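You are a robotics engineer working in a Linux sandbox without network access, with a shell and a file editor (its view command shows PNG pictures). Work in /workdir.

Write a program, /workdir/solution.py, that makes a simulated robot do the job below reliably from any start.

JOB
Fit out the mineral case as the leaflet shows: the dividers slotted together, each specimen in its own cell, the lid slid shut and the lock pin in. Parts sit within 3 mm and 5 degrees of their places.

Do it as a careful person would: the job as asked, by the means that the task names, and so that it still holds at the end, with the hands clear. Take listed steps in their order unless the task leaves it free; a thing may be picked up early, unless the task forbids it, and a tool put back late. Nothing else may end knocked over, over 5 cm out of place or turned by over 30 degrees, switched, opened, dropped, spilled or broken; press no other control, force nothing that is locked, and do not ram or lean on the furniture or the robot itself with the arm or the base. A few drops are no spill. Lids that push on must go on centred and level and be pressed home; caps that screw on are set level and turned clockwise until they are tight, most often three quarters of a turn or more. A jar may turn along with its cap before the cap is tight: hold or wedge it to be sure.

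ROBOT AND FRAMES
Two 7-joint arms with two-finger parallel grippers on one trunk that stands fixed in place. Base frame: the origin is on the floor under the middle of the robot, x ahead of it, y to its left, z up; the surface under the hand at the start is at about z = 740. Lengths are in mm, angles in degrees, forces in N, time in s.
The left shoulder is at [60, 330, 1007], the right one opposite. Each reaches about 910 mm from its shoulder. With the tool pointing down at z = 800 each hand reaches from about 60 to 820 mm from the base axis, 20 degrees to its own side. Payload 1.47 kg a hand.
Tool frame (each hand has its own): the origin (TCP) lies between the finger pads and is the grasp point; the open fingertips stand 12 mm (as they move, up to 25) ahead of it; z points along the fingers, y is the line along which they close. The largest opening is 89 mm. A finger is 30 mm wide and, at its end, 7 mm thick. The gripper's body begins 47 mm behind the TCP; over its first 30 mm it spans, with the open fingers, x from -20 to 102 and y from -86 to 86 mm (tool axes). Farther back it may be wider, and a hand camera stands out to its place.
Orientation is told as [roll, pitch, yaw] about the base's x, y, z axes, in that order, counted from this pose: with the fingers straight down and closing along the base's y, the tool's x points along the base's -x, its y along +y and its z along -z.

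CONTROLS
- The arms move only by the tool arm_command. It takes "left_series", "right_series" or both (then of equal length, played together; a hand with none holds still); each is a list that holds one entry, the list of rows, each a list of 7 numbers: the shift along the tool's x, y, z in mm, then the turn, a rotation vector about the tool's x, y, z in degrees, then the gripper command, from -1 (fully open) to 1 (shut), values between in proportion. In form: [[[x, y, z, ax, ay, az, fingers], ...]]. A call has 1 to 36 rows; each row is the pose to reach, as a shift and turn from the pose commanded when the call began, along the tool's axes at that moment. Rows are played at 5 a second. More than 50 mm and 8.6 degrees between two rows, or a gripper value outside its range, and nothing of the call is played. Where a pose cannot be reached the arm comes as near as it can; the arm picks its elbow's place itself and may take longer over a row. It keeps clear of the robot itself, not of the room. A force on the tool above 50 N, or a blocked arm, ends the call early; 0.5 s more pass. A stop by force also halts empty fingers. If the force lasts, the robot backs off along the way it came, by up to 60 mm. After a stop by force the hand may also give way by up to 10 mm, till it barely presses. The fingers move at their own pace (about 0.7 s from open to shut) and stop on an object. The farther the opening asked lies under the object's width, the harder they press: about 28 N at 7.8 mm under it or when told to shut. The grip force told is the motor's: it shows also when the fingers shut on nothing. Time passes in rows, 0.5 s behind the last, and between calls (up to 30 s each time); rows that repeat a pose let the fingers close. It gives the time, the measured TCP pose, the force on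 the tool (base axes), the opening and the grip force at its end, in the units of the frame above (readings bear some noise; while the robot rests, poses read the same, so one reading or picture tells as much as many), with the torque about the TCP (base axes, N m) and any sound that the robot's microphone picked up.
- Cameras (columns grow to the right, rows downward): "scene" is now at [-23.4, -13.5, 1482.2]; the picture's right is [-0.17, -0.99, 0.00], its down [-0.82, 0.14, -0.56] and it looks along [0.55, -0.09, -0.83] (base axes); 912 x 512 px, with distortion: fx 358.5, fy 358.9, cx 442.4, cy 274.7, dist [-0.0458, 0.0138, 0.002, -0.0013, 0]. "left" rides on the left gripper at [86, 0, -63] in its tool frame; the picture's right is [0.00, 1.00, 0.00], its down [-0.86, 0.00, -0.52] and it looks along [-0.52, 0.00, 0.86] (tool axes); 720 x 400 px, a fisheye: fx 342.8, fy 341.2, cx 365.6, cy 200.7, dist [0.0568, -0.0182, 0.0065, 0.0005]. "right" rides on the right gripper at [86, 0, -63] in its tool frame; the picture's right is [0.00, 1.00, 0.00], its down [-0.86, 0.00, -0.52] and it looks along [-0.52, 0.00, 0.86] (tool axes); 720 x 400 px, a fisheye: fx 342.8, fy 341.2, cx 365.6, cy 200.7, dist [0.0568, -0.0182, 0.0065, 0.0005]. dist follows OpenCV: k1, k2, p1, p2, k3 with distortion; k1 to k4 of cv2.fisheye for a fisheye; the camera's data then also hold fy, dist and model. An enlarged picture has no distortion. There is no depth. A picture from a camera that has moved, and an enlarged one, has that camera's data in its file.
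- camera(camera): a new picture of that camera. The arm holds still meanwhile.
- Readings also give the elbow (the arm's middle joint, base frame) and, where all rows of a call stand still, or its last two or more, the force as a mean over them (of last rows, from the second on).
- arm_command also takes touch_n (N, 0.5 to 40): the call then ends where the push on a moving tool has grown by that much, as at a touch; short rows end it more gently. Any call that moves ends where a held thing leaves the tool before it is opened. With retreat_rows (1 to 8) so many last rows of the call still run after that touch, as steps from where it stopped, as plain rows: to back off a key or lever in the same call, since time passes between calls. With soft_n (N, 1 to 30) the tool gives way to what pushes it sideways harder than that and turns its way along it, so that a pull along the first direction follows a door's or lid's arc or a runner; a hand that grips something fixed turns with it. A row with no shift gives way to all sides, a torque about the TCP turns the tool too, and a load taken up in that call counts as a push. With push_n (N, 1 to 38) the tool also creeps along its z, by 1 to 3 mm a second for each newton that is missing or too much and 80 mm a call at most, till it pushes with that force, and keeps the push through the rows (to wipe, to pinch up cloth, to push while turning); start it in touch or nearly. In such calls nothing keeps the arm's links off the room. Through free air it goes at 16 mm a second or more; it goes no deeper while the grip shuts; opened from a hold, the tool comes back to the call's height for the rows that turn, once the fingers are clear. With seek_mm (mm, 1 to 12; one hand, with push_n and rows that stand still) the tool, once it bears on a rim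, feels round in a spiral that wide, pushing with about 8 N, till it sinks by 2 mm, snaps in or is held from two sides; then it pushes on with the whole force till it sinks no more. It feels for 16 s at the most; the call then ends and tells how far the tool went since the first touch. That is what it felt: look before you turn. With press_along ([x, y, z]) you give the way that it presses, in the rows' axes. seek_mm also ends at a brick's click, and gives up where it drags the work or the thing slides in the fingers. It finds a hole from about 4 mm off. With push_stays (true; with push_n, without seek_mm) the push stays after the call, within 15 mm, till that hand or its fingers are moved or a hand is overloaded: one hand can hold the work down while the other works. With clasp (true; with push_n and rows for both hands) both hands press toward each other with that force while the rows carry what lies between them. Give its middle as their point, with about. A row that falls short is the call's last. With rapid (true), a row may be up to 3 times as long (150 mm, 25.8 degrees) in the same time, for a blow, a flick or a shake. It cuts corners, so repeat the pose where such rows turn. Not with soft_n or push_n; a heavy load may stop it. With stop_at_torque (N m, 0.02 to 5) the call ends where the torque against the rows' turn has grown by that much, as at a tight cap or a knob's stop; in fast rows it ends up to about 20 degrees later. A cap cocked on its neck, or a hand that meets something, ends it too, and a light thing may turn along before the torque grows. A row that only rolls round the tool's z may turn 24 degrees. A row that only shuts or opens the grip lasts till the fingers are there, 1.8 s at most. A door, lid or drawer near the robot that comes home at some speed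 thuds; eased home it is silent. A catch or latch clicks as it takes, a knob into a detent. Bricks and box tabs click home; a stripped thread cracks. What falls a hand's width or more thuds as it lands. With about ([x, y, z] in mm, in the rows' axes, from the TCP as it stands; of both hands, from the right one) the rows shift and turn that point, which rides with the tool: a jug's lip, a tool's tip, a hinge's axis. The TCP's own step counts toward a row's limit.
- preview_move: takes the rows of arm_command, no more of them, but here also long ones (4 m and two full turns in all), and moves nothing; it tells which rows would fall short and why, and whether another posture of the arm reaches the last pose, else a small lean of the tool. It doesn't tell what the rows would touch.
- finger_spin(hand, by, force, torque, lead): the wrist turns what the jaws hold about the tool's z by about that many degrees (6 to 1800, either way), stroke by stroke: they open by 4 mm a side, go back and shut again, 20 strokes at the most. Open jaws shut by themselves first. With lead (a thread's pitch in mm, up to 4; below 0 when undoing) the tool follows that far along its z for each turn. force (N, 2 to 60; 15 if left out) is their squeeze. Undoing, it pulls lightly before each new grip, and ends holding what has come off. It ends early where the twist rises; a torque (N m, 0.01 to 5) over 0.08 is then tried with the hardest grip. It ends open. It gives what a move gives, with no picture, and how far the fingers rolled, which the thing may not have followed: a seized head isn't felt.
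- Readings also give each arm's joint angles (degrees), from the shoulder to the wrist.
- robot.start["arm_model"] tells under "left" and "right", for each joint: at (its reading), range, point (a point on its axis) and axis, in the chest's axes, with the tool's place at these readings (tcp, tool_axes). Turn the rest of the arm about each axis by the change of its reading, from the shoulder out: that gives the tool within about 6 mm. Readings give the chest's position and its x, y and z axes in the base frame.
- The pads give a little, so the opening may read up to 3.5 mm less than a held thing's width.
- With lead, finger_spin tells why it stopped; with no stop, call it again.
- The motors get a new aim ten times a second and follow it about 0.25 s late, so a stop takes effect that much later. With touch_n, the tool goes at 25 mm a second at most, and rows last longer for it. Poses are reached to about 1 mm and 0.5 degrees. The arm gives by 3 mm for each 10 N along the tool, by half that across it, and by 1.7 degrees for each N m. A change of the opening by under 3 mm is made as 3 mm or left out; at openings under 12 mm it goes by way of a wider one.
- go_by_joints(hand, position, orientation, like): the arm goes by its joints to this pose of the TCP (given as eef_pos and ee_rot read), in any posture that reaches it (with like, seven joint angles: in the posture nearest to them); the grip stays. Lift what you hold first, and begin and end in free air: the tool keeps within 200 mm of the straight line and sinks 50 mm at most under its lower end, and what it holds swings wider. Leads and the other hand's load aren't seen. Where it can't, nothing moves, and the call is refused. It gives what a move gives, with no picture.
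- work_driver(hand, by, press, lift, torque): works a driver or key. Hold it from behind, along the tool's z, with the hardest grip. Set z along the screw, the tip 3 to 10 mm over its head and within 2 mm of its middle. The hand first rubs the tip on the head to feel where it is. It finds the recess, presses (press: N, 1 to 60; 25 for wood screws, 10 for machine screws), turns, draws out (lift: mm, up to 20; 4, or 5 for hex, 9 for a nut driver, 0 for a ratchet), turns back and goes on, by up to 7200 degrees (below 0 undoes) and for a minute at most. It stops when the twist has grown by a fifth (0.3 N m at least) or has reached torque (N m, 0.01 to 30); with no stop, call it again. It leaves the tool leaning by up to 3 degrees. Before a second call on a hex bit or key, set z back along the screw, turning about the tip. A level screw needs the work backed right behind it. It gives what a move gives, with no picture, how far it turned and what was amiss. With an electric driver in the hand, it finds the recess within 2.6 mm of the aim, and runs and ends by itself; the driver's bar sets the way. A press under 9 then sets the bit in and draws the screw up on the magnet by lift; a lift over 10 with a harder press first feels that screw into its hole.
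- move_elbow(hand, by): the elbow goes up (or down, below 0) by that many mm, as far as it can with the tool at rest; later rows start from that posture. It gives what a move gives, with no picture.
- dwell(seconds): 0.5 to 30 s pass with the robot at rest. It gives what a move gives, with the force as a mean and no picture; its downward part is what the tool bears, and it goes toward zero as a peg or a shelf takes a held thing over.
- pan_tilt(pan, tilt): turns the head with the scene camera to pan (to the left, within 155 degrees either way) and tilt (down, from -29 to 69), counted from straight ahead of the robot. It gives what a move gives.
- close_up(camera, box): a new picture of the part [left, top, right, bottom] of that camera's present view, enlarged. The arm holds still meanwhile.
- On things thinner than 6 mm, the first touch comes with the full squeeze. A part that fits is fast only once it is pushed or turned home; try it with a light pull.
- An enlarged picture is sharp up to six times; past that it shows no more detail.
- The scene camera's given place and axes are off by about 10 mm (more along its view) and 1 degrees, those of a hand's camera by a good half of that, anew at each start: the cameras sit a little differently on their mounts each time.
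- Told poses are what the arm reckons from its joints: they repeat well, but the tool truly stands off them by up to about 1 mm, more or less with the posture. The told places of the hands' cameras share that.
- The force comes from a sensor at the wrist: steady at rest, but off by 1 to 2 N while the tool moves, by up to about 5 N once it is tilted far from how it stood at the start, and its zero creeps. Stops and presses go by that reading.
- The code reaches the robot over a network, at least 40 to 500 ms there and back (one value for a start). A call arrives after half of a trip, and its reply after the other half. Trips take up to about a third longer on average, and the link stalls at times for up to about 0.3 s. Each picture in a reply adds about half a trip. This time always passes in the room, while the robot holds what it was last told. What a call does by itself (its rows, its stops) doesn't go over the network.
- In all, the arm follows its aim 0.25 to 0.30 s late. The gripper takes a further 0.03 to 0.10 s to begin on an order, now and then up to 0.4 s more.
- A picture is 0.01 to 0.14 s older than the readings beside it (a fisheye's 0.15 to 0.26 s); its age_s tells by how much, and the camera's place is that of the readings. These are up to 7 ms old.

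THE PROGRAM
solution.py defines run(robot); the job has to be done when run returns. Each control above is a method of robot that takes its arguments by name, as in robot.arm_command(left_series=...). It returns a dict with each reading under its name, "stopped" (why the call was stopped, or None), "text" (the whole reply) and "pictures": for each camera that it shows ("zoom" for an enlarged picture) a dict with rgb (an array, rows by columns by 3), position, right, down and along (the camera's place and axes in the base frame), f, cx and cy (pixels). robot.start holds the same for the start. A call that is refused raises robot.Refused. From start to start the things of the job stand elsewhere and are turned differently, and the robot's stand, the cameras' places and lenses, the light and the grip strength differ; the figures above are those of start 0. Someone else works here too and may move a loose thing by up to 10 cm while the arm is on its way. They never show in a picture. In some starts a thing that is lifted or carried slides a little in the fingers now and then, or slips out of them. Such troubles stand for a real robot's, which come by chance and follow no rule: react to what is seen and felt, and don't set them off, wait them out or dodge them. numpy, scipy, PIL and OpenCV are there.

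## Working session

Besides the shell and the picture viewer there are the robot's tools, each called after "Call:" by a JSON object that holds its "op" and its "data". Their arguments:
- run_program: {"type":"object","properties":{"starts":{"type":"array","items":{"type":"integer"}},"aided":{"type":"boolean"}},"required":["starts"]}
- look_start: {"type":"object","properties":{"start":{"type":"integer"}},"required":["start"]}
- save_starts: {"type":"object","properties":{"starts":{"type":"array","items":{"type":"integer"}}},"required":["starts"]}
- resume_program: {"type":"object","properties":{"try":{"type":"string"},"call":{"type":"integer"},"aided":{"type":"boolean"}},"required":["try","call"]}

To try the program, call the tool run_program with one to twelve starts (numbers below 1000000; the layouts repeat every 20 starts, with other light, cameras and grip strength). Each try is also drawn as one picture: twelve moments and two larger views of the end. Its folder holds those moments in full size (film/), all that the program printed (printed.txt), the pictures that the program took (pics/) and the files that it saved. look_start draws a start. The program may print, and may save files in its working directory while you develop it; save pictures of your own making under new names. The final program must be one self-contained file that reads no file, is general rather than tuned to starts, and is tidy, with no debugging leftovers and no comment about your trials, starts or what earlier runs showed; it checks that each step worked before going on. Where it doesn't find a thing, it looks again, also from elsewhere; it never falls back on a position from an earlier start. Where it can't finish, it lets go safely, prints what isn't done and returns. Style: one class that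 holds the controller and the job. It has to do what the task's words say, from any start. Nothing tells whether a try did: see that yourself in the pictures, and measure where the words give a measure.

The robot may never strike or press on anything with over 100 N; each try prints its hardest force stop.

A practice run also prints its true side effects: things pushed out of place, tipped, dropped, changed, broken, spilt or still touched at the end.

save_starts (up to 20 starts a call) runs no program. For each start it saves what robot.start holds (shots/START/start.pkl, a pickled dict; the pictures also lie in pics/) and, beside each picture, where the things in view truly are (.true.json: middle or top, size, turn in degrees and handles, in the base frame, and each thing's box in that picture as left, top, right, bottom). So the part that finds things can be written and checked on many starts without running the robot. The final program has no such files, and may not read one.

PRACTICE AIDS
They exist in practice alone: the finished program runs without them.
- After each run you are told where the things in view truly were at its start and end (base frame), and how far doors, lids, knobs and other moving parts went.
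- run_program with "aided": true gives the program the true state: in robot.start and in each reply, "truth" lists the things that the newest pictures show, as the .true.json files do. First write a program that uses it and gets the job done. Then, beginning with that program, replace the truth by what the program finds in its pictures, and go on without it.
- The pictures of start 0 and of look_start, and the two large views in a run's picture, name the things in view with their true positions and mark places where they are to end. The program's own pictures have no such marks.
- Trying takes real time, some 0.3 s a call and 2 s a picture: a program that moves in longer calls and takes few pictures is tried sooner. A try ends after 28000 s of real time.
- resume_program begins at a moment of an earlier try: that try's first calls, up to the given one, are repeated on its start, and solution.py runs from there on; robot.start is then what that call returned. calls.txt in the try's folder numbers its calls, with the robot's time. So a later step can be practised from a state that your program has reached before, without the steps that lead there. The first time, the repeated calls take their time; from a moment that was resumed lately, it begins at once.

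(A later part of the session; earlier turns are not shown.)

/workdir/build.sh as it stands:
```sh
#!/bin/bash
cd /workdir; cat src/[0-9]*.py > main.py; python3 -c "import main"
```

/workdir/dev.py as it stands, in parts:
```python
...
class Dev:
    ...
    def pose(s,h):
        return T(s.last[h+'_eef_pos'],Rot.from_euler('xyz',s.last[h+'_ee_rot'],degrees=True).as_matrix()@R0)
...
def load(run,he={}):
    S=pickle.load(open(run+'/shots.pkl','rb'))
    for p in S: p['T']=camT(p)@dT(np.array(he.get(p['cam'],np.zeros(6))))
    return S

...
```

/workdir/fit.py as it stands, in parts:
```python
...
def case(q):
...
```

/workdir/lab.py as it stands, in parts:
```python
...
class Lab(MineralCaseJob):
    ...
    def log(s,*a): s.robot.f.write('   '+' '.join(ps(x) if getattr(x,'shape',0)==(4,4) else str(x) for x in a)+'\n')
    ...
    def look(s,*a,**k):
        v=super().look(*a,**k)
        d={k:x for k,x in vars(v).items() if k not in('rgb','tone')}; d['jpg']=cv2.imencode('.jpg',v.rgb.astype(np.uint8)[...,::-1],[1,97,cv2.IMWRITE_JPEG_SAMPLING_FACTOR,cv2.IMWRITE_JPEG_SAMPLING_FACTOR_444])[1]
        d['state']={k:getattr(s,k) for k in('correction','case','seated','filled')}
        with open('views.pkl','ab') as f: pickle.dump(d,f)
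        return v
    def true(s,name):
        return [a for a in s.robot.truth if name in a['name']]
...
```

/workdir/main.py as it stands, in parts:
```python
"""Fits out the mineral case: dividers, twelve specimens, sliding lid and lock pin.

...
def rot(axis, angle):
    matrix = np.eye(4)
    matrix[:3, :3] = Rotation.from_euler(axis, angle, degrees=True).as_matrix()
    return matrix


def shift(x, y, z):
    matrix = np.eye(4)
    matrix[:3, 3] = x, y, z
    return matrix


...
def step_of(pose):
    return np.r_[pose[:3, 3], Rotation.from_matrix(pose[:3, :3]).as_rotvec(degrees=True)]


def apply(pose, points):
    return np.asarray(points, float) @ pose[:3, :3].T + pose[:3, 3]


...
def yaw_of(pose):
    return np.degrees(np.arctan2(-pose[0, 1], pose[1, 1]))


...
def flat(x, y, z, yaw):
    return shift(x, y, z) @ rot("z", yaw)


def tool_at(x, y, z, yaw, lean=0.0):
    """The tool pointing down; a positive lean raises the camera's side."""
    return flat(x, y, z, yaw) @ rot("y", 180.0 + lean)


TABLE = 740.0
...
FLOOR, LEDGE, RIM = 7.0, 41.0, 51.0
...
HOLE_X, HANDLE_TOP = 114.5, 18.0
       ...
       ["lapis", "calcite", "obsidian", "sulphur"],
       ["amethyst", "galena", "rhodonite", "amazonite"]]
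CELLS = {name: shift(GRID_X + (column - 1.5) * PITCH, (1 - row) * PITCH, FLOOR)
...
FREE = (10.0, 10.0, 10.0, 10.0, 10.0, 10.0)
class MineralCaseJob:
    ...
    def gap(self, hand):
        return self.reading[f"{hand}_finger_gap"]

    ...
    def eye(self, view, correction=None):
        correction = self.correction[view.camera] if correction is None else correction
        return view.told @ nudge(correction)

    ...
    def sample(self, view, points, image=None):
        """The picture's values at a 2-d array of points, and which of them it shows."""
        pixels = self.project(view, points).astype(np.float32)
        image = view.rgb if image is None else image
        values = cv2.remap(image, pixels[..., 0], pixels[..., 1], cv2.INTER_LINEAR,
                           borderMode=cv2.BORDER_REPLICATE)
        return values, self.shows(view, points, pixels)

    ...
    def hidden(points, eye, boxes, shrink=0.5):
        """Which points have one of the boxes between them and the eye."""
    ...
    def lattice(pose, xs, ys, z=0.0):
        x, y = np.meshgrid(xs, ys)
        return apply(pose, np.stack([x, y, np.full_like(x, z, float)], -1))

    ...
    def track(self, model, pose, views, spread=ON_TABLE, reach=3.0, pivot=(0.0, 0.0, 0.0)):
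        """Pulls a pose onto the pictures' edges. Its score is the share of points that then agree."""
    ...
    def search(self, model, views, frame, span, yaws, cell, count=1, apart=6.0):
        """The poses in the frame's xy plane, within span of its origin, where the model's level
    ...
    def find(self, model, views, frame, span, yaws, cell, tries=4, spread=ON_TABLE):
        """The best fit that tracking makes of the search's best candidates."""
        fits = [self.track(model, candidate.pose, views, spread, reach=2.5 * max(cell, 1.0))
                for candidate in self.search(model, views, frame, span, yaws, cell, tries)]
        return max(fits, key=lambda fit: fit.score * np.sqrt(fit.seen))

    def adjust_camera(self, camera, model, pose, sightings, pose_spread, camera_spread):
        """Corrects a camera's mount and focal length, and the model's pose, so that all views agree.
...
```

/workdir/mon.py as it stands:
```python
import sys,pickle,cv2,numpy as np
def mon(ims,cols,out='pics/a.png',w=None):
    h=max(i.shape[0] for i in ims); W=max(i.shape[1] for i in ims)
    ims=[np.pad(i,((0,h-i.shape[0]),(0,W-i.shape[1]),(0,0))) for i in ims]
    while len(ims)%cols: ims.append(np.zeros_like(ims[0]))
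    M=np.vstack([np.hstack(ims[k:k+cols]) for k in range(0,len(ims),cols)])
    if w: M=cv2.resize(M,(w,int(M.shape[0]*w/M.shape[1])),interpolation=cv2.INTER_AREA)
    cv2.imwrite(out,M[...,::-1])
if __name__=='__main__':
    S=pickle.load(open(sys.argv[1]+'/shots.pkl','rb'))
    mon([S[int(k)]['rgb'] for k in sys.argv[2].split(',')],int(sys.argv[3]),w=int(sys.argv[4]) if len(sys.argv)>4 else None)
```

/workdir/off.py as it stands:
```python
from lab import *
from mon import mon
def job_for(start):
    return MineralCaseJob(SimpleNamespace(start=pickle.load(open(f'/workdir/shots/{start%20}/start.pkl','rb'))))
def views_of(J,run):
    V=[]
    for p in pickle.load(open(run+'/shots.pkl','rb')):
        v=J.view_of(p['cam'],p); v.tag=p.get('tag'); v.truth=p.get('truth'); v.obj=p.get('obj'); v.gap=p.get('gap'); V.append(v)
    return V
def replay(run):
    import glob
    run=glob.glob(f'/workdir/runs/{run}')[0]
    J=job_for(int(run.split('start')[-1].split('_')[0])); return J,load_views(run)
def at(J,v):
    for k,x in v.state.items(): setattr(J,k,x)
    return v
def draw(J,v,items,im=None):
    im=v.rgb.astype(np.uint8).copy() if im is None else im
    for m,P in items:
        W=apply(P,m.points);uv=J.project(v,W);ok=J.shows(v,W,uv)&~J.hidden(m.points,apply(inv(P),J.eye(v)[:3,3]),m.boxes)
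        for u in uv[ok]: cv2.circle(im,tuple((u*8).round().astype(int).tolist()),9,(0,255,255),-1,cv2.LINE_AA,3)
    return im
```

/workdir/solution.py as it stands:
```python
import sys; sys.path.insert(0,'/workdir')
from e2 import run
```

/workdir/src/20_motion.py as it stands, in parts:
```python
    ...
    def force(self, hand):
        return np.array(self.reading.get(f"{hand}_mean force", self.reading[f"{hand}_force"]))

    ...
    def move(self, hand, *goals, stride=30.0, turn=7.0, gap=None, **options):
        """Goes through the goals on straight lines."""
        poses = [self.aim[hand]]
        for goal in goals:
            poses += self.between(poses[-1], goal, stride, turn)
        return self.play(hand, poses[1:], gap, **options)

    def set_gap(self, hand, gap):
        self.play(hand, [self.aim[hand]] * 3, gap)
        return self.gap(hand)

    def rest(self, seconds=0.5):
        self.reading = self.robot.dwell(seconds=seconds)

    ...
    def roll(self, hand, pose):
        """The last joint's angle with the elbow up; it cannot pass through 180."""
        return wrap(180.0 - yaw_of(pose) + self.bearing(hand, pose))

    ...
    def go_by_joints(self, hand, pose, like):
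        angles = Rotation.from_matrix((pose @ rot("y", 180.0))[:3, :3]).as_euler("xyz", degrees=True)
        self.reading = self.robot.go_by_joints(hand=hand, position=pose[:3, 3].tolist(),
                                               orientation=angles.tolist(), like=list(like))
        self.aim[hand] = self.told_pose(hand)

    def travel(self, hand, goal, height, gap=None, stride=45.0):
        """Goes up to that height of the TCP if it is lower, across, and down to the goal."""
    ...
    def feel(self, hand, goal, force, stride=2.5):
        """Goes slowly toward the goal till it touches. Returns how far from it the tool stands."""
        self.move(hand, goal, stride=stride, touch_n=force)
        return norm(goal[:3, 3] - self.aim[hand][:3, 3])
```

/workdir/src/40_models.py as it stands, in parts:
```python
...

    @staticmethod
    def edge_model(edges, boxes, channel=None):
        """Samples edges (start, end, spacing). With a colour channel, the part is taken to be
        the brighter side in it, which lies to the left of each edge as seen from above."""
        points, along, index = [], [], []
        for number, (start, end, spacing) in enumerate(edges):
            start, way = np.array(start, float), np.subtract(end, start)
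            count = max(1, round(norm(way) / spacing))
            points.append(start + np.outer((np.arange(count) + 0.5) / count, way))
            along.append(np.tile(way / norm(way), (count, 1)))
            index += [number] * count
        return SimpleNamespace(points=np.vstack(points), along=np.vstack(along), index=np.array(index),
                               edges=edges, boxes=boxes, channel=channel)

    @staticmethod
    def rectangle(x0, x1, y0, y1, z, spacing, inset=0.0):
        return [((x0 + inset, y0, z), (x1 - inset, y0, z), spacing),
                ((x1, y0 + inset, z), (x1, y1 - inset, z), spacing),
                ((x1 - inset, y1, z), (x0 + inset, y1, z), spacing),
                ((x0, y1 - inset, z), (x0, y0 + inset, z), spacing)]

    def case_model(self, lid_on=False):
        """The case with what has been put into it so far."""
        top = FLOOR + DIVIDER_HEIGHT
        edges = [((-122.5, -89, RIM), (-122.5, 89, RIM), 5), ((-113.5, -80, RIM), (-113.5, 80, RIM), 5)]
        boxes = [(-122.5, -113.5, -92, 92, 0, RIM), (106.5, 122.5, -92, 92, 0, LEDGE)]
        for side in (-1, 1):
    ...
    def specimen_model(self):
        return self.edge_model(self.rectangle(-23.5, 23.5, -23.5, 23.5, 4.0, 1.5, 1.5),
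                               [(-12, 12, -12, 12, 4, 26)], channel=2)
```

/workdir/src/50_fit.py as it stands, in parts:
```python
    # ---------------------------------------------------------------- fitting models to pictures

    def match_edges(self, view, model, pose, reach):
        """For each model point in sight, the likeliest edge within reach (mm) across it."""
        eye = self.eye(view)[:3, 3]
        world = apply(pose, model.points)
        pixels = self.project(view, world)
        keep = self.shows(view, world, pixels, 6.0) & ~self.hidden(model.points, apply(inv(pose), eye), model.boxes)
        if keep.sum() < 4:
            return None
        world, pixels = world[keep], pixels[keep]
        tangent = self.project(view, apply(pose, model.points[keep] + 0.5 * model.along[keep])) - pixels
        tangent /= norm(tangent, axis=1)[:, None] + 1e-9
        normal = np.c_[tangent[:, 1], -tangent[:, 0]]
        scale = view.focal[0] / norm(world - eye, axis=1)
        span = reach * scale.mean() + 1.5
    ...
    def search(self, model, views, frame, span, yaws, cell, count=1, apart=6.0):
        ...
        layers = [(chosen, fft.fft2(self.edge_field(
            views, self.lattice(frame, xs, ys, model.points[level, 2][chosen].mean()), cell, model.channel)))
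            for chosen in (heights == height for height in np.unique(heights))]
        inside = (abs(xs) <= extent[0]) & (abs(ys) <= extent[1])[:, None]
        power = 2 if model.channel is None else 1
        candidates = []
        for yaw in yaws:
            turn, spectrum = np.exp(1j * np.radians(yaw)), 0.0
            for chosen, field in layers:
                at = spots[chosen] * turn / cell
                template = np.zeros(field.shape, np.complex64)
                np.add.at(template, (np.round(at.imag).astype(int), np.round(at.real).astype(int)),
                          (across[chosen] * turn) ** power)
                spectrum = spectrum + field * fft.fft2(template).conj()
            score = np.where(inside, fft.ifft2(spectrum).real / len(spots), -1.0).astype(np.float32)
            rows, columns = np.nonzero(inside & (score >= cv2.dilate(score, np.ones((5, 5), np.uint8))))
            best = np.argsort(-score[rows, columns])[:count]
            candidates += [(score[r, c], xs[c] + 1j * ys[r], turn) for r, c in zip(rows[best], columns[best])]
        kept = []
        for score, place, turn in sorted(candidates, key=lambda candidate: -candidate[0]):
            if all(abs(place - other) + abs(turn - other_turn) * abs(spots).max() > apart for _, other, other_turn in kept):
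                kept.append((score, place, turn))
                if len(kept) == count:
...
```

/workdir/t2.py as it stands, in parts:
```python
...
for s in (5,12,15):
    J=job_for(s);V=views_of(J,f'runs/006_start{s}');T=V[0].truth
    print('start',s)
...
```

```bash
cd /workdir && grep -E "^   |stopped|reach" runs/008_start5/log.txt | cut -c1-330 | tail -36; tail -3 runs/008_start5/calls.txt
```

```text
   (494.4 -158.5 740.0 | yaw -90.00 tilt 0.0) [-3.79  2.48  4.51 -0.12  0.31  0.24 -0.25]
   rack (460.0 -445.0 747.0 | yaw -90.00 tilt 0.0) (459.8 -444.9 747.0 | yaw -89.98 tilt 0.0) 0.9873417721518988 158
   left 0.0
   in hand [ 0.05  0.    0.    0.   -0.    0.  ] 1.0 12
   case [ 0.4   0.55  0.    0.    0.   -0.04] 0.8634146341463415 205
#24 t51.9 arm_command {'right_series': 13, 'touch_n': 6} -> [523.0, -121.8, 778.2] [-0.1, 0.2, -90.1] F[0.3, 0.3, 0.7] T[-0.12, 0.03, 0.01] gap 4.0 gf 25.9 q[17, 24, 7, 120, -4, 37, -63] stopped in row 13 (right hand): the force on the tool changed by as much as was asked; the commanded pose now lies on the row's line, as far al
   down [-0.39  0.99 -0.2   0.1   0.2   0.05]
   seated [-0.38  0.46 -0.33  0.03 -0.05 -0.1 ] 0.9936708860759493 158
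   rack (430.0 -445.0 747.0 | yaw -90.00 tilt 0.0) (430.0 -445.1 747.0 | yaw -90.10 tilt 0.0) 1.0 158
   left 0.0
   in hand [-1.43  0.    0.    0.    0.    0.  ] 1.0 12
   case [-0.04  0.1   0.    0.    0.   -0.12] 0.8775510204081632 245
#39 t79.2 arm_command {'right_series': 13, 'touch_n': 6} -> [469.0, -123.5, 778.5] [-0.1, -0.1, -90.1] F[-0.2, -0.1, 0.1] T[0.0, 0.03, 0.01] gap 4.0 gf 25.7 q[18, 17, 9, 131, -5, 33, -60] stopped in row 13 (right hand): the force on the tool changed by as much as was asked; the commanded pose now lies on the row's line, as far a
   down [-0.74  0.82 -0.5   0.1  -0.1  -0.07]
   seated [ 0.15  0.41 -0.05  0.02 -0.02  0.04] 0.9810126582278481 158
   rack (400.0 -445.0 747.0 | yaw -90.00 tilt 0.0) (400.1 -444.9 747.0 | yaw -89.97 tilt 0.0) 1.0 124
   left 1.1368683772161603e-13
   in hand [ 1.2  0.   0.   0.   0.  -0. ] 1.0 12
   case [-0.56 -0.72  0.    0.    0.    0.  ] 0.6544715447154471 246
#54 t106.0 arm_command {'right_series': 13, 'touch_n': 6} -> [502.6, -101.2, 778.0] [0.1, 0.1, 179.6] F[0.0, 0.2, 0.0] T[-0.01, -0.02, 0.01] gap 4.0 gf 25.7 q[20, 22, 8, 122, -5, 36, 32] stopped in row 13 (right hand): the force on the tool changed by as much as was asked; the commanded pose now lies on the row's line, as far al
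   down [-0.12  0.34  0.   -0.1   0.1   0.24]
   seated [-5.62  0.3   7.46  0.01  1.25 -0.16] 0.8709677419354839 124
   rack (370.0 -445.0 747.0 | yaw -90.00 tilt 0.0) (370.1 -445.1 747.0 | yaw -90.00 tilt 0.0) 0.9838709677419355 124
   left 1.1368683772161603e-13
   in hand [ 0.68  0.    0.   -0.    0.    0.  ] 1.0 12
   case [0.75 0.34 0.   0.   0.   0.09] 0.7142857142857143 259
#69 t133.1 arm_command {'right_series': 14, 'touch_n': 6} -> [502.0, -155.7, 777.9] [0.0, -0.2, 179.8] F[0.3, 0.7, 0.3] T[-0.04, -0.01, 0.01] gap 4.0 gf 24.9 q[19, 19, 3, 127, -2, 34, 23] stopped in row 14 (right hand): the force on the tool changed by as much as was asked; the commanded pose now lies on the row's line, as far a
   down [-0.39  0.1   0.1   0.   -0.2   0.12]
   seated [-5.69 -0.07  7.88  0.02  1.92 -0.15] 0.9838709677419355 124
   rack (340.0 -445.0 747.0 | yaw -90.00 tilt 0.0) (341.0 -445.1 747.0 | yaw -90.39 tilt 0.0) 0.8387096774193549 124
   left 0.0
   in hand [ 0.38 -0.   -0.   -0.   -0.    0.  ] 1.0 12
   case [-0.26 -0.14  0.    0.    0.   -0.03] 0.8666666666666667 315
#84 t160.4 arm_command {'right_series': 14, 'touch_n': 6} -> [501.6, -209.3, 778.2] [0.2, 0.0, 180.0] F[0.4, 0.3, -0.1] T[-0.02, 0.02, -0.03] gap 4.0 gf 25.1 q[18, 16, -3, 131, 1, 32, 14] stopped in row 14 (right hand): the force on the tool changed by as much as was asked; the commanded pose now lies on the row's line, as far a
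   down [-0.24 -0.05 -0.2  -0.2   0.   -0.11]
   seated [-5.7   0.01  8.25  0.02  1.9   0.12] 0.9274193548387096 124
86 162.8 s arm_command
87 164.8 s arm_command
88 165.2 s close_up
```

```bash
cd /workdir && cat > t3.py <<'EOF'
from off import *
ims=[]
for s in (5,12,15):
    J=job_for(s);V=views_of(J,f'runs/006_start{s}');m=J.models['specimen']
    for v in V:
        if v.tag=='spec':
            a=v.obj;P=flat(*a['centre'][:2],TABLE,a['yaw'])
            f=J.find(m,[v],P,14,[-3,0,3],1.0,3,(10,10,3,0,0,10))
            g=np.arange(-30,30,0.25)
            im,_=J.sample(v,J.lattice(f.pose,g,-g,4.0)); im=im.clip(0,255).astype(np.uint8).copy()
            cv2.putText(im,a['name'][:6]+' %.2f'%f.score,(2,14),0,0.5,(0,255,255)); ims.append(im)
mon(ims,7)
EOF
python3 t3.py
```

```text
(no output)
```

View /workdir/pics/a.png

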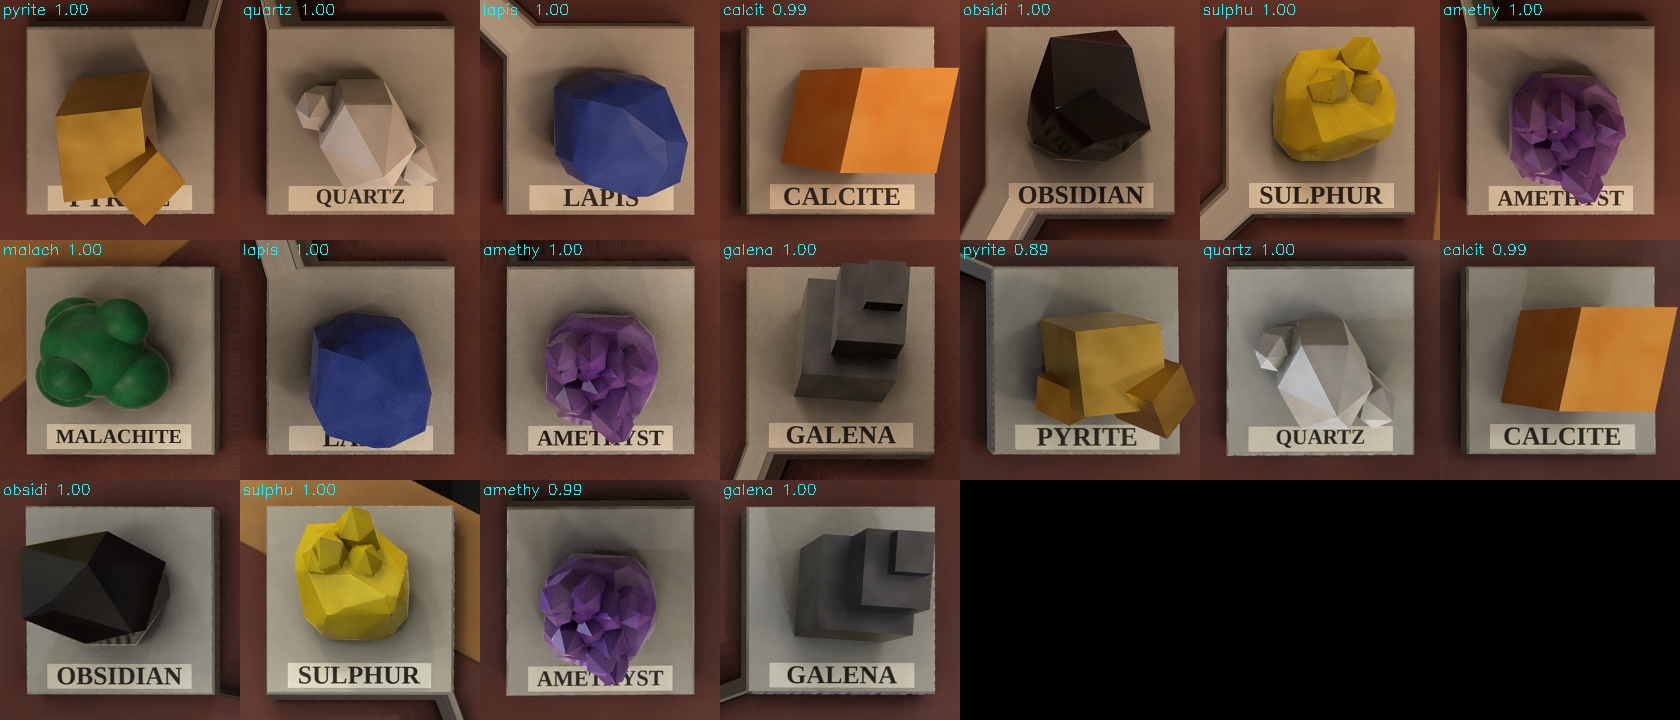

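```bash
cd /workdir && cat > e3.py <<'EOF'
from lab import *
def calib(J,h,m,P,size,yaw0):
    sg=[]
    for dx,dy,z,yaw in ((0,-.5,1,0),(0,.5,1,0),(0,0,.75,-70),(0,0,.75,70),(-.3,0,.5,0)):
        J.travel(h,tool_at(P[0,3]+dx*120,P[1,3]+dy*120,800+z*size,yaw0+yaw),830)
        v=J.look(h,apply(P,m.points),30); f=J.find(m,[v],P,20,np.arange(-4,4.1,2),1.2,4,(10,10,10,1,1,10)); sg.append((v,f.pose)); J.log(f.pose,f.score)
    P=J.adjust_camera(h,m,P,sg,(30,30,0,0,0,5),(6,6,6,1,1,1,.3)); J.log('calib',h,P,J.correction[h]); return P
def trygrip(J,h,name,P):
    m=J.models['specimen']
    for axis,opts in (('x',(90,270)),('y',(0,180))):
        a=min(opts,key=lambda a:abs(J.roll(h,P@tool_at(0,0,0,a))))
        grip=tool_at(0,2,12+25,a)
        J.travel(h,shift(0,0,60)@P@grip,835,gap=50)
        v=J.look(h,apply(P,m.points),20); f=J.find(m,[v],P,14,[-6,-3,0,3,6],1.0,3); P=f.pose
        G=P@grip; J.move(h,shift(0,0,22)@G); left=J.feel(h,G,4,5); gap=J.set_gap(h,0)
        v=J.look(h,apply(P,m.points),20); f1=J.find(m,[v],P,8,np.arange(-15,16,3),1.0,3,(5,5,2,3,3,10))
        J.move(h,shift(0,0,25)@G,stride=10); J.rest(1.0); gap2=J.gap(h)
        v=J.look(h,apply(J.aim[h]@inv(grip),m.points),20); f2=J.track(m,v.tool@inv(G)@f1.pose,[v],FREE,3)
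        J.log('GRIP %-10s %s left %.1f gap %.1f %.1f'%(name,axis,left,gap,gap2),step_of(inv(P)@f1.pose).round(1),'%.2f'%f1.score,step_of(grip@inv(v.tool)@f2.pose).round(1),'%.2f'%f2.score,J.force(h))
        J.feel(h,shift(0,0,-2)@G,3,5); J.set_gap(h,50); P=flat(*f1.pose[:2,3],TABLE,yaw_of(f1.pose))
def run(robot):
    J=Lab(robot); m=J.models['specimen']
    S={a['name'].split()[0]:flat(*a['centre'][:2],TABLE,a['yaw']) for a in J.true('specimen')}
    S['rhodonite']=flat(418,80,TABLE,-152); S['amazonite']=flat(358.5,195.5,TABLE,74)
    J.go_by_joints('right',tool_at(250,-560,1050,180),[0,-46,-34,133,-24,87,-24])
    J.go_by_joints('left',tool_at(400,330,1000,180),[0,-26.6,0,136.8,0,69.8,0])
    S['lapis']=calib(J,'left',m,S['lapis'],100,150)
    for n,P in S.items():
        if n!='galena': trygrip(J,'left',n,P)
    J.travel('left',tool_at(300,400,1000,180),1000)
    J.go_by_joints('right',tool_at(400,-330,1000,180),[0,-26.6,0,136.8,0,69.8,0])
    S['lapis']=calib(J,'right',m,S['lapis'],100,220)
    trygrip(J,'right','galena',S['galena'])
EOF
sed -i 's/e2/e3/' solution.py
```

```text
(no output)
```

Call:
{"op": "run_program", "data": {"starts": [5], "aided": true}}

```text
start 5: the program ran to its end; ended at 510 s after 288 calls; force stops 0; side effects: none; picture: runs/009_start5/film.png
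truly, at the start (base frame, mm): mineral case middle [495.0, -158.0, 765.0], turned -90.0 degrees; short divider middle [340.0, -445.0, 757.0], turned -90.0 degrees; short divider middle [370.0, -445.0, 757.0], turned -90.0 degrees; short divider middle [400.0, -445.0, 757.0], turned -90.0 degrees; long divider middle [430.0, -445.0, 757.0], turned -90.0 degrees; long divider middle [460.0, -445.0, 757.0], turned -90.0 degrees; pyrite specimen middle [460.0, 305.0, 755.0], turned -23.0 degrees; malachite specimen middle [637.0, 327.0, 755.0], turned 160.0 degrees; quartz specimen middle [585.0, 217.0, 755.0], turned -55.0 degrees; garnet specimen middle [339.0, -52.0, 753.0], turned -101.0 degrees; lapis specimen middle [504.0, 65.0, 754.0], turned -87.0 degrees; calcite specimen middle [582.0, 128.0, 753.0], turned -125.0 degrees; obsidian specimen middle [363.0, 296.0, 755.0], turned 169.0 degrees; sulphur specimen middle [343.0, 95.0, 755.0], turned -174.0 degrees; amethyst specimen middle [470.0, 224.0, 755.0], turned -56.0 degrees; galena specimen middle [632.0, -140.0, 754.0], turned 172.0 degrees
truly, at the end (base frame, mm): mineral case middle [495.0, -158.0, 765.0], turned -90.0 degrees; short divider middle [340.0, -445.0, 757.0], turned -90.0 degrees; short divider middle [370.0, -445.0, 757.0], turned -90.0 degrees; short divider middle [400.0, -445.0, 757.0], turned -90.0 degrees; long divider middle [430.0, -445.0, 757.0], turned -90.0 degrees; long divider middle [460.0, -445.0, 757.0], turned -90.0 degrees; pyrite specimen middle [460.0, 307.0, 755.0], turned -31.0 degrees; malachite specimen middle [636.0, 327.0, 755.0], turned 161.0 degrees; quartz specimen middle [589.0, 218.0, 755.0], turned -92.0 degrees; garnet specimen middle [353.0, 33.0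, 753.0], turned -101.0 degrees; lapis specimen middle [503.0, 64.0, 754.0], turned -87.0 degrees; calcite specimen middle [582.0, 126.0, 753.0], turned -113.0 degrees; obsidian specimen middle [362.0, 296.0, 755.0], turned 169.0 degrees; sulphur specimen middle [344.0, 94.0, 755.0], turned -174.0 degrees; amethyst specimen middle [471.0, 226.0, 755.0], turned -55.0 degrees; galena specimen middle [633.0, -141.0, 754.0], turned -179.0 degrees
```

```bash
cd /workdir && grep -E "^   |reach|REFUS" runs/009_start5/log.txt | cut -c1-230 | tail -40; tail -3 runs/009_start5/calls.txt
```

```text
   (505.3 67.3 746.1 | yaw -86.66 tilt 0.2) 1.0
   (505.7 67.0 744.9 | yaw -86.77 tilt 0.3) 1.0
   (505.3 64.2 745.0 | yaw -86.69 tilt 0.4) 1.0
   (503.4 67.5 745.4 | yaw -86.78 tilt 0.5) 1.0
   (505.1 66.5 745.4 | yaw -86.69 tilt 0.3) 1.0
   calib left (503.7 65.7 740.0 | yaw -86.92 tilt 0.0) [-0.92 -1.58  4.29  0.12  0.64  0.54  0.46]
   GRIP pyrite     x left 0.0 gap 28.8 27.9 [ 0.7  3.4  1.2  1.4 -3.5 -6.6] 1.00 [ 0.2  1.9 -4.   7.3 -6.5 -7.6] 0.98 [-0.07 -0.07 -0.92]
   GRIP pyrite     y left 0.0 gap 25.7 25.1 [ 2.6  2.3 -0.1 -0.3  0.3  1. ] 1.00 [ 2.9  2.9  0.3 -0.4  0.5  0.9] 1.00 [ 0.02 -0.15 -0.71]
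   GRIP malachite  x left 0.0 gap 28.8 28.8 [ 0.3 -2.4 -0.1  0.7  0.3  0.2] 1.00 [ 0.6 -2.4  0.1  0.9  0.4 -0. ] 1.00 [-0.02 -0.01 -0.5 ]
   GRIP malachite  y left 0.0 gap 26.0 26.0 [-2.4 -0.1  0.2  0.4 -0.1  1.2] 1.00 [-2.  -0.2  0.5  0.6 -0.8  1.3] 1.00 [-0.2   0.11 -0.69]
   GRIP quartz     x left 0.0 gap 20.5 20.5 [ -0.6   3.6   1.5   2.   -2.6 -38.3] 0.95 [ -1.7   1.3   2.   -5.5  -2.7 -40.5] 0.76 [-0.19 -0.06 -0.47]
   GRIP quartz     y left 0.0 gap 20.5 20.5 [ 2.3  2.3  0.1 -0.2  0.   2. ] 1.00 [ 3.   2.3 -0.1 -0.1  0.3  2.4] 1.00 [-0.32 -0.04 -0.31]
   GRIP garnet     x left 0.0 gap 0.0 0.0 [-8.  8.  0.  0.  0.  6.] 0.00 [-8.  8.  0.  0.  0.  6.] 0.00 [-0.21 -0.03 -0.03]
   GRIP garnet     y left 0.0 gap 0.0 0.0 [ 4.  -4.5  0.1 -0.  -0.  -0.9] 0.34 [ 4.  -4.5  0.1 -0.  -0.  -0.9] 0.00 [-0.07 -0.02 -0.28]
   GRIP lapis      x left 0.0 gap 27.3 27.3 [-0.9  3.  -0.1 -0.4 -0.3 -0.2] 1.00 [-0.7  1.6 -0.2 -1.3 -0.8 -0.1] 1.00 [-0.16 -0.02 -0.67]
   GRIP lapis      y left 0.0 gap 24.8 24.8 [ 2.3  2.   0.1 -0.   0.1 -0.1] 1.00 [2.8 1.7 0.4 0.  0.4 0.1] 1.00 [-0.27  0.14 -0.68]
   GRIP calcite    x left 0.0 gap 20.5 20.5 [-0.4  4.4  1.1  2.5 -4.6  8.7] 0.90 [  1.8   4.3   0.3   1.1 -10.7  12.4] 1.00 [-0.29  0.1  -0.48]
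   GRIP calcite    y left 0.0 gap 22.9 22.9 [-0.   0.9  0.2  0.4  0.1 -0.4] 0.93 [ 0.   0.4 -0.2  0.4  0.3 -0.1] 0.91 [-0.33  0.24 -0.45]
   GRIP obsidian   x left 0.0 gap 27.6 27.6 [ 1.1 -0.5  0.2  0.2  0.2  0.1] 0.98 [ 1.3 -0.7  0.   0.2  0.1  0.1] 0.98 [-0.26  0.21 -0.48]
   GRIP obsidian   y left 0.0 gap 25.7 25.7 [-2.9  0.4  0.2  0.1  0.  -0.3] 1.00 [-2.4  0.3  0.7  0.3 -0.4  0. ] 1.00 [-0.24  0.18 -0.28]
   GRIP sulphur    x left 0.0 gap 25.7 25.7 [-0.8  2.6 -0.  -0.3 -0.1 -0.1] 1.00 [-0.6  2.3  0.1 -1.  -0.6 -0.1] 1.00 [-0.15  0.15 -0.27]
   GRIP sulphur    y left 0.0 gap 24.5 24.5 [ 0.  -0.1  0.1  0.1  0.1 -0. ] 1.00 [ 0.4  0.   0.3  0.3 -0.  -0.3] 1.00 [-0.45  0.09 -0.27]
   GRIP amethyst   x left 0.0 gap 26.4 26.4 [-0.7  2.3 -0.  -0.4 -0.1  0.1] 1.00 [-1.   1.2  0.2  0.7 -6.4 -0.3] 0.63 [-0.27  0.07 -0.28]
   GRIP amethyst   y left 0.0 gap 25.1 25.1 [-0.1  0.8 -0.1 -0.2 -0.  -0.1] 1.00 [ 1.9  1.4  0.5 -0.5  0.7  0.3] 1.00 [-0.21  0.29 -0.61]
   GRIP rhodonite  x left 0.0 gap 25.7 25.7 [-1.3  2.4  0.1 -0.3 -0.2 -0.1] 1.00 [-0.8  2.1 -0.3 -1.2 -0.3 -0.2] 1.00 [-0.27  0.38 -0.49]
   GRIP rhodonite  y left 0.0 gap 27.6 27.6 [-2.1  0.6  1.   0.4 -2.8 -0.5] 1.00 [-1.8  0.3  0.6  0.5 -2.9 -0.3] 1.00 [-0.24  0.32 -0.51]
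   GRIP amazonite  x left 0.0 gap 26.7 26.7 [-1.2 -0.4  0.2 -0.   0.3 -0.2] 1.00 [-1.6 -1.2 -0.3  0.1  7.1 -0.2] 0.70 [-0.18  0.26 -0.4 ]
   GRIP amazonite  y left 0.0 gap 22.3 22.3 [-0.3  0.3 -0.1  0.4  0.1 -4.8] 1.00 [-2.9  0.6 -0.6  0.6 -0.3 -4.9] 1.00 [-0.22  0.29 -0.36]
   (507.6 65.1 744.7 | yaw -87.43 tilt 0.3) 1.0
   (507.8 65.2 743.9 | yaw -87.45 tilt 0.4) 1.0
   (505.1 59.2 744.5 | yaw -87.46 tilt 0.4) 1.0
   (503.2 69.4 744.4 | yaw -87.43 tilt 0.4) 1.0
   (507.8 64.9 744.3 | yaw -87.41 tilt 0.4) 1.0
   calib right (502.3 64.0 740.0 | yaw -87.57 tilt 0.0) [-3.66  1.2   6.22 -0.18  0.21  0.29 -0.09]
   GRIP galena     x left 0.0 gap 22.0 22.0 [-1.4 -2.8 -0.8 -1.4  1.1  4.9] 1.00 [-0.7 -3.3 -0.2 -0.1  0.2  4.4] 1.00 [-0.02 -0.74 -0.87]
   GRIP galena     y left 0.0 gap 22.0 22.0 [-2.5  1.2 -0.3 -0.1 -0.3  4.3] 1.00 [-2.   1.8 -0.5  0.1 -0.8  4.4] 1.00 [-0.09 -0.76 -0.84]
286 505.3 s close_up
287 507.9 s arm_command
288 509.9 s arm_command
```

```bash
cd /workdir && grep -n -B13 "GRIP lapis      x" runs/009_start5/log.txt | cut -c1-200; python3 - <<'EOF'
from off import *
import re
J,V=replay('009_start5')
L=open('runs/009_start5/log.txt').read().split('\n')
i=[k for k,l in enumerate(L) if 'GRIP lapis      x' in l][0]
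ns=[int(l[1:].split()[0]) for l in L[i-10:i] if 'close_up' in l]
m=J.models['specimen'];P=flat(503.7,65.7,TABLE,-86.9);ims=[]
for n in ns:
    v=at(J,V[n]); 
    for c in J.search(m,[v],P,14,[-3,0,3],1.0,3):
        f=J.track(m,c.pose,[v],ON_TABLE,2.5);print(n,round(c.match,2),step_of(inv(P)@c.pose),step_of(inv(P)@f.pose),f.score,f.seen)
    f=J.find(m,[v],P,14,[-3,0,3],1.0,3);ims.append(draw(J,v,[(m,f.pose)]))
mon(ims,3,w=1700)
EOF
```

```text
111-#98 close_up left
112-   GRIP garnet     y left 0.0 gap 0.0 0.0 [ 4.  -4.5  0.1 -0.  -0.  -0.9] 0.34 [ 4.  -4.5  0.1 -0.  -0.  -0.9] 0.00 [-0.07 -0.02 -0.28]
113-#99 t178.1 arm_command {'left_series': 6, 'touch_n': 3} -> [342.2, -49.2, 775.5] [0.2, 0.1, 90.5] F[-0.2, 0.0, 0.0] T[0.0, -0.03, 0.0] gap 0.0 gf 17.6 q[24, 22, 28, 128, -18, 35, -24]  
114-#100 t180.0 arm_command {'left_series': 3} -> [342.1, -49.2, 775.7] [0.2, 0.2, 90.5] F[-0.1, -0.1, -0.2] T[0.02, -0.02, 0.0] gap 49.9 gf 0.0 q[24, 22, 28, 128, -18, 35, -24]  
115-#101 t184.0 arm_command {'left_series': 15} -> [506.2, 65.6, 837.3] [0.1, -0.3, -177.2] F[-0.2, -0.1, -0.3] T[0.02, -0.03, 0.01] gap 49.9 gf 0.1 q[19, 19, 12, 115, -5, 46, 37]  
116-#102 close_up left
117-#103 t186.0 arm_command {'left_series': 2} -> [505.9, 65.0, 798.7] [-0.3, 0.4, -176.9] F[-0.2, 0.0, -0.1] T[-0.01, -0.03, 0.0] gap 49.9 gf 0.1 q[20, 23, 11, 117, -8, 40, 39]  
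118-#104 t187.9 arm_command {'left_series': 5, 'touch_n': 4} -> [506.5, 66.1, 777.1] [-0.3, 0.4, -176.9] F[0.0, -0.1, -0.1] T[0.02, 0.01, 0.0] gap 49.9 gf 0.1 q[20, 26, 10, 117, -8, 37, 40]  
119-#105 t189.9 arm_command {'left_series': 3} -> [506.5, 65.9, 777.4] [-0.3, 0.5, -176.9] F[-0.2, -0.1, 0.0] T[0.03, -0.01, 0.01] gap 27.3 gf 28.1 q[20, 26, 11, 117, -8, 37, 40]  
120-#106 close_up left
121-#107 t192.2 arm_command {'left_series': 3} -> [504.9, 65.7, 802.0] [0.2, 0.0, -176.8] F[-0.4, -0.1, -0.3] T[0.02, -0.05, 0.0] gap 27.3 gf 27.6 q[20, 23, 12, 117, -6, 41, 38]  
122-#108 t194.1 dwell {'seconds': 1.0} -> [249.9, -560.0, 1050.1] [0.0, 0.1, 179.8] F[-0.1, 0.0, -0.2] T[0.0, -0.01, -0.01] gap 88.7 gf 0.0 q[0, -46, -34, 134, -24, 87, -24]  
123-#109 close_up left
124:   GRIP lapis      x left 0.0 gap 27.3 27.3 [-0.9  3.  -0.1 -0.4 -0.3 -0.2] 1.00 [-0.7  1.6 -0.2 -1.3 -0.8 -0.1] 1.00 [-0.16 -0.02 -0.67]
102 0.85 [ 0.  0.  0.  0.  0. -0.] [ 0.11 -0.31  0.    0.    0.   -0.09] 1.0 99
102 0.33 [-10.   0.   0.   0.   0.  -3.] [-9.95 -0.31  0.    0.    0.   -0.11] 0.3956043956043956 91
102 0.31 [9. 0. 0. 0. 0. 3.] [ 9.85 -0.36  0.    0.    0.   -0.25] 0.40404040404040403 99
106 0.29 [-1.  2.  0.  0.  0. -0.] [-0.83  2.86  0.    0.    0.   -0.42] 1.0 45
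106 0.23 [-14.   1.   0.   0.   0.  -3.] [-12.44   2.7    0.     0.     0.   -10.13] 0.3709677419354839 62
106 0.19 [10.  0.  0.  0.  0.  3.] [10.29  0.1   0.    0.    0.   -0.5 ] 0.4696969696969697 66
109 0.28 [ -8. -14.   0.   0.   0.  -3.] [ -7.04 -15.2    0.     0.     0.    -0.75] 0.6133333333333333 75
109 0.22 [  6. -14.   0.   0.   0.   3.] [  5.39 -15.34   0.     0.     0.    -0.61] 0.7090909090909091 55
109 0.19 [-11. -14.   0.   0.   0.   3.] [ -9.85 -15.17   0.     0.     0.    -0.67] 0.4533333333333333 75
```

View /workdir/pics/a.png

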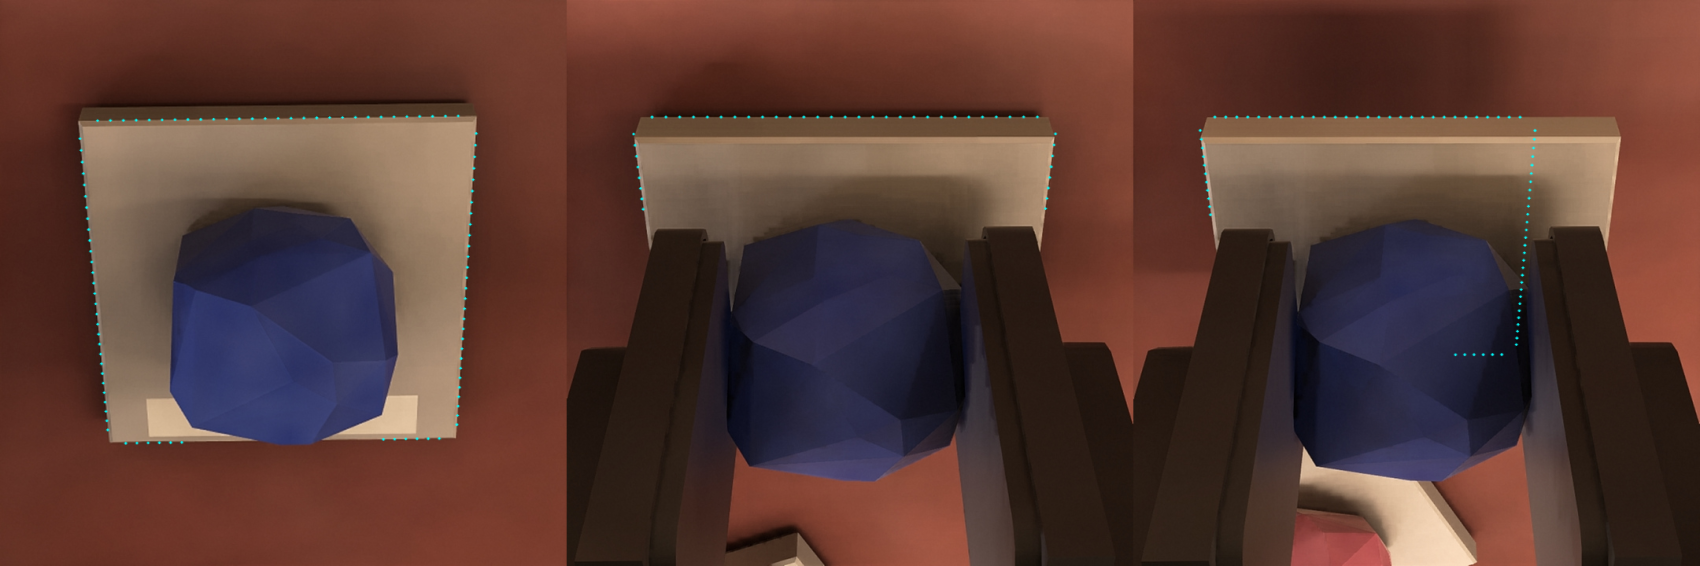

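```bash
cd /workdir
python3 - <<'EOF'
import re
p='src/40_models.py'; s=open(p).read()
a=s.index('    @staticmethod\n    def edge_model'); b=s.index('    @staticmethod\n    def rectangle')
s=s[:a]+'''    @staticmethod
    def edge_model(edges, boxes, channel=None):
        """Samples edges (start, end, spacing, and perhaps the side from which alone it counts).
        With a colour channel, the part is taken to be the brighter side in it, which lies to the
        left of each edge as seen from above."""
        points, along, facing, index = [], [], [], []
        for number, (start, end, spacing, *side) in enumerate(edges):
            start, way = np.array(start, float), np.subtract(end, start)
            count = max(1, round(norm(way) / spacing))
            points.append(start + np.outer((np.arange(count) + 0.5) / count, way))
            along += [way / norm(way)] * count
            facing += [side[0] if side else np.zeros(3)] * count
            index += [number] * count
        return SimpleNamespace(points=np.vstack(points), along=np.array(along), facing=np.array(facing),
                               index=np.array(index), boxes=boxes, channel=channel)

    @staticmethod
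    def outline(edges, bottom):
        """Turns top edges into the silhouette of a slab: where its side shows, the bottom edge counts."""
        both = []
        for start, end, spacing in edges:
            outward = np.cross(np.subtract(end, start), (0, 0, 1))
            both += [(start, end, spacing, -outward), ((*start[:2], bottom), (*end[:2], bottom), spacing, outward)]
        return both

'''+s[b:]
s=s.replace('''self.edge_model(self.rectangle(-23.5, 23.5, -23.5, 23.5, 4.0, 1.5, 1.5),
''','''self.edge_model(self.outline(self.rectangle(-23.5, 23.5, -23.5, 23.5, 4.0, 1.2, 1.0), 0.0),
''')
open(p,'w').write(s)
p='src/50_fit.py'; s=open(p).read()
s=s.replace('''    def match_edges(self''','''    def in_sight(self, model, eye):
        """Which of a model's points count for an eye at this place in the model's frame."""
        return (((eye - model.points) * model.facing).sum(1) >= 0.0) & ~self.hidden(model.points, eye, model.boxes)

    def match_edges(self''')
s=s.replace("& ~self.hidden(model.points, apply(inv(pose), eye), model.boxes)","& self.in_sight(model, apply(inv(pose), eye))")
s=s.replace('''            for chosen, field in layers:
''','''            shown = self.in_sight(model, apply(inv(frame @ rot("z", yaw)), self.eye(views[0])[:3, 3]))[level]
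            for layer, field in layers:
                chosen = layer & shown
''').replace("real / len(spots)","real / shown.sum()")
open(p,'w').write(s)
s=open('off.py').read().replace("~J.hidden(m.points,apply(inv(P),J.eye(v)[:3,3]),m.boxes)","J.in_sight(m,apply(inv(P),J.eye(v)[:3,3]))"); open('off.py','w').write(s)
EOF
./build.sh; cat > t4.py <<'EOF'
from off import *
J,V=replay('009_start5')
L=open('runs/009_start5/log.txt').read().split('\n');m=J.models['specimen']
for i,l in enumerate(L):
    if 'GRIP' not in l or 'garnet' in l: continue
    ns=[int(x[1:].split()[0]) for x in L[i-10:i] if 'close_up' in x][-3:]
    v=at(J,V[ns[0]]); P=flat(*v.tool[:2,3],TABLE,yaw_of(v.tool)); P=J.find(m,[v],P,10,[-3,0,3],1.0,3).pose
    v1=V[ns[1]]; f1=J.find(m,[v1],P,5,np.arange(-8,9,2),1.0,3); f2=J.track(m,f1.pose,[v1],(5,5,3,0,0,10),2)
    v2=V[ns[2]]; Q=v2.tool@inv(v1.tool)@f1.pose; f3=J.find(m,[v2],Q,5,np.arange(-8,9,2),1.0,3,(5,5,3,0,0,10))
    print(l[8:21],step_of(inv(P)@f1.pose)[[0,1,5]],'%.2f'%f1.score,step_of(inv(f1.pose)@f2.pose)[[0,1,2,5]],step_of(inv(Q)@f3.pose)[[0,1,2,5]],'%.2f'%f3.score,f3.seen)
EOF
python3 t4.py
cat > e4.py <<'EOF'
from lab import *
def run(robot):
    J=Lab(robot); h='right'; J.lens=pickle.load(open('/workdir/shots/5/start.pkl','rb'))['pictures']
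    J.correction['right']=np.array([-3.79,2.48,4.51,-0.12,0.31,0.24,-0.25]); J.case=flat(494.4,-158.5,TABLE,-90); J.seated=[0,1,2,3,4]
    J.look(h)
    m=J.models['lid']; L=flat(591.6,-482.6,TABLE,96.25)
    grip=tool_at(HOLE_X,0,6+25,-90)
    J.travel(h,shift(0,0,150)@L@grip,900,gap=36)
    v=J.look(h,apply(L,m.points)); f=J.find(m,[v],L,10,[-2,0,2],1.0); J.log('lid',f.pose,f.score,f.seen); L=f.pose
    G=L@grip; J.move(h,shift(0,0,20)@G); J.log('left',J.feel(h,G,5,4)); J.set_gap(h,0); J.rest(1)
    def inhand(tag):
        v=J.look(h); f=J.track(m,v.tool@inv(grip),[v],(2,3,2,3,8,2),3,(HOLE_X,0,10)); J.log(tag,step_of(shift(-HOLE_X,0,-10)@grip@inv(v.tool)@f.pose@shift(HOLE_X,0,10)),f.score,f.seen)
        J.look('scene',apply(f.pose,m.points)); return inv(v.tool)@f.pose
    inhand('gripped')
    J.move(h,shift(0,0,25)@G,stride=5); J.rest(1); inhand('lifted')
    J.move(h,shift(0,0,70)@G,stride=10); J.rest(3); held=inhand('high')
    ready=J.case@shift(228,0,LEDGE+18)
    J.travel(h,ready@inv(held),840,stride=25); J.rest(1); held=inhand('ready')
EOF
sed -i 's/e3/e4/' solution.py
```

```text
pyrite     x  [-1.4  -0.43 -8.86] 0.80 [-1.22  0.11  1.92  0.  ] [-1.16  0.64  0.82 -2.52] 0.83 59
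pyrite     y  [-1.9  -2.27  0.72] 1.00 [ 0.07 -0.   -0.12 -0.  ] [ 0.07 -0.   -0.12 -0.16] 1.00 59
malachite  x  [-1.75 -0.29  0.01] 1.00 [ 0.14  0.   -0.23  0.  ] [ 0.15  0.01 -0.25  0.03] 1.00 62
malachite  y  [ 0.23 -0.07  0.9 ] 0.98 [-0.09  0.    0.14 -0.  ] [-0.08 -0.01  0.13  0.04] 0.98 58
quartz     x  [ -1.84  -1.05 -36.35] 0.42 [ 0.02 -0.52  0.7  -2.77] [ 0.04 -0.52  0.67 -2.82] 0.97 74
quartz     y  [ 0.34 -2.23  1.93] 1.00 [-0.05 -0.    0.08 -0.  ] [-0.06  0.01  0.08  0.06] 1.00 60
lapis      x  [-0.51 -0.95 -0.33] 1.00 [ 0.09 -0.   -0.13  0.  ] [ 0.1   0.   -0.14  0.05] 1.00 55
lapis      y  [ 0.26 -2.06 -0.11] 1.00 [-0.05 -0.    0.07 -0.  ] [-0.05 -0.    0.08 -0.01] 1.00 58
calcite    x  [-0.3  -0.78  5.58] 0.83 [-0.59  0.14  0.93  0.  ] [-0.52  0.11  0.83 -0.1 ] 0.83 58
calcite    y  [ 1.16  0.77 -0.69] 0.94 [-0.12  0.    0.17  0.01] [-0.1   0.01  0.16  0.01] 0.93 54
obsidian   x  [ 0.67 -1.12  0.  ] 1.00 [-0.13  0.    0.21  0.  ] [-0.12 -0.    0.19  0.02] 1.00 60
obsidian   y  [-1.73  0.33 -0.37] 1.00 [-0.15  0.    0.23  0.  ] [-0.14  0.    0.23 -0.01] 1.00 58
sulphur    x  [-0.   -0.83 -0.13] 1.00 [ 0.03 -0.   -0.05 -0.  ] [ 0.02 -0.   -0.04  0.01] 1.00 55
sulphur    y  [ 1.16 -0.13 -0.12] 1.00 [-0.09  0.    0.13  0.  ] [-2.8  -0.01  0.13 -0.08] 1.00 58
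amethyst   x  [ 0.21 -0.75 -0.01] 1.00 [ 0.06  0.   -0.09  0.  ] [ 0.08 -0.02 -0.1   0.01] 1.00 54
amethyst   y  [ 0.05 -0.85 -0.2 ] 1.00 [ 0.03  0.   -0.05  0.  ] [ 0.02 -0.   -0.04  0.02] 1.00 58
rhodonite  x  [ 0.23 -1.38 -0.27] 1.00 [-0.05 -0.    0.07  0.  ] [-0.05 -0.01  0.07 -0.02] 1.00 56
rhodonite  y  [ 0.25  0.48 -0.69] 1.00 [-0.18  0.01  0.27  0.02] [-0.18  0.01  0.27  0.  ] 1.00 60
amazonite  x  [ 2.34  6.44 -0.4 ] 0.61 [ 0.47 -0.12 -0.73  0.  ] [-2.73 -5.33  0.2   0.05] 0.98 63
amazonite  y  [-0.32  0.29 -5.06] 1.00 [-0. -0.  0.  0.] [-0.01  0.    0.01  0.02] 1.00 60
galena     x  [-2.07  1.3   4.31] 0.90 [ 0.4   0.16 -0.7  -0.  ] [-0.   -0.02  0.02 -0.03] 1.00 63
galena     y  [-0.36  1.38  4.39] 1.00 [ 0.24  0.02 -0.39  0.01] [ 0.25  0.02 -0.4  -0.08] 1.00 59
```

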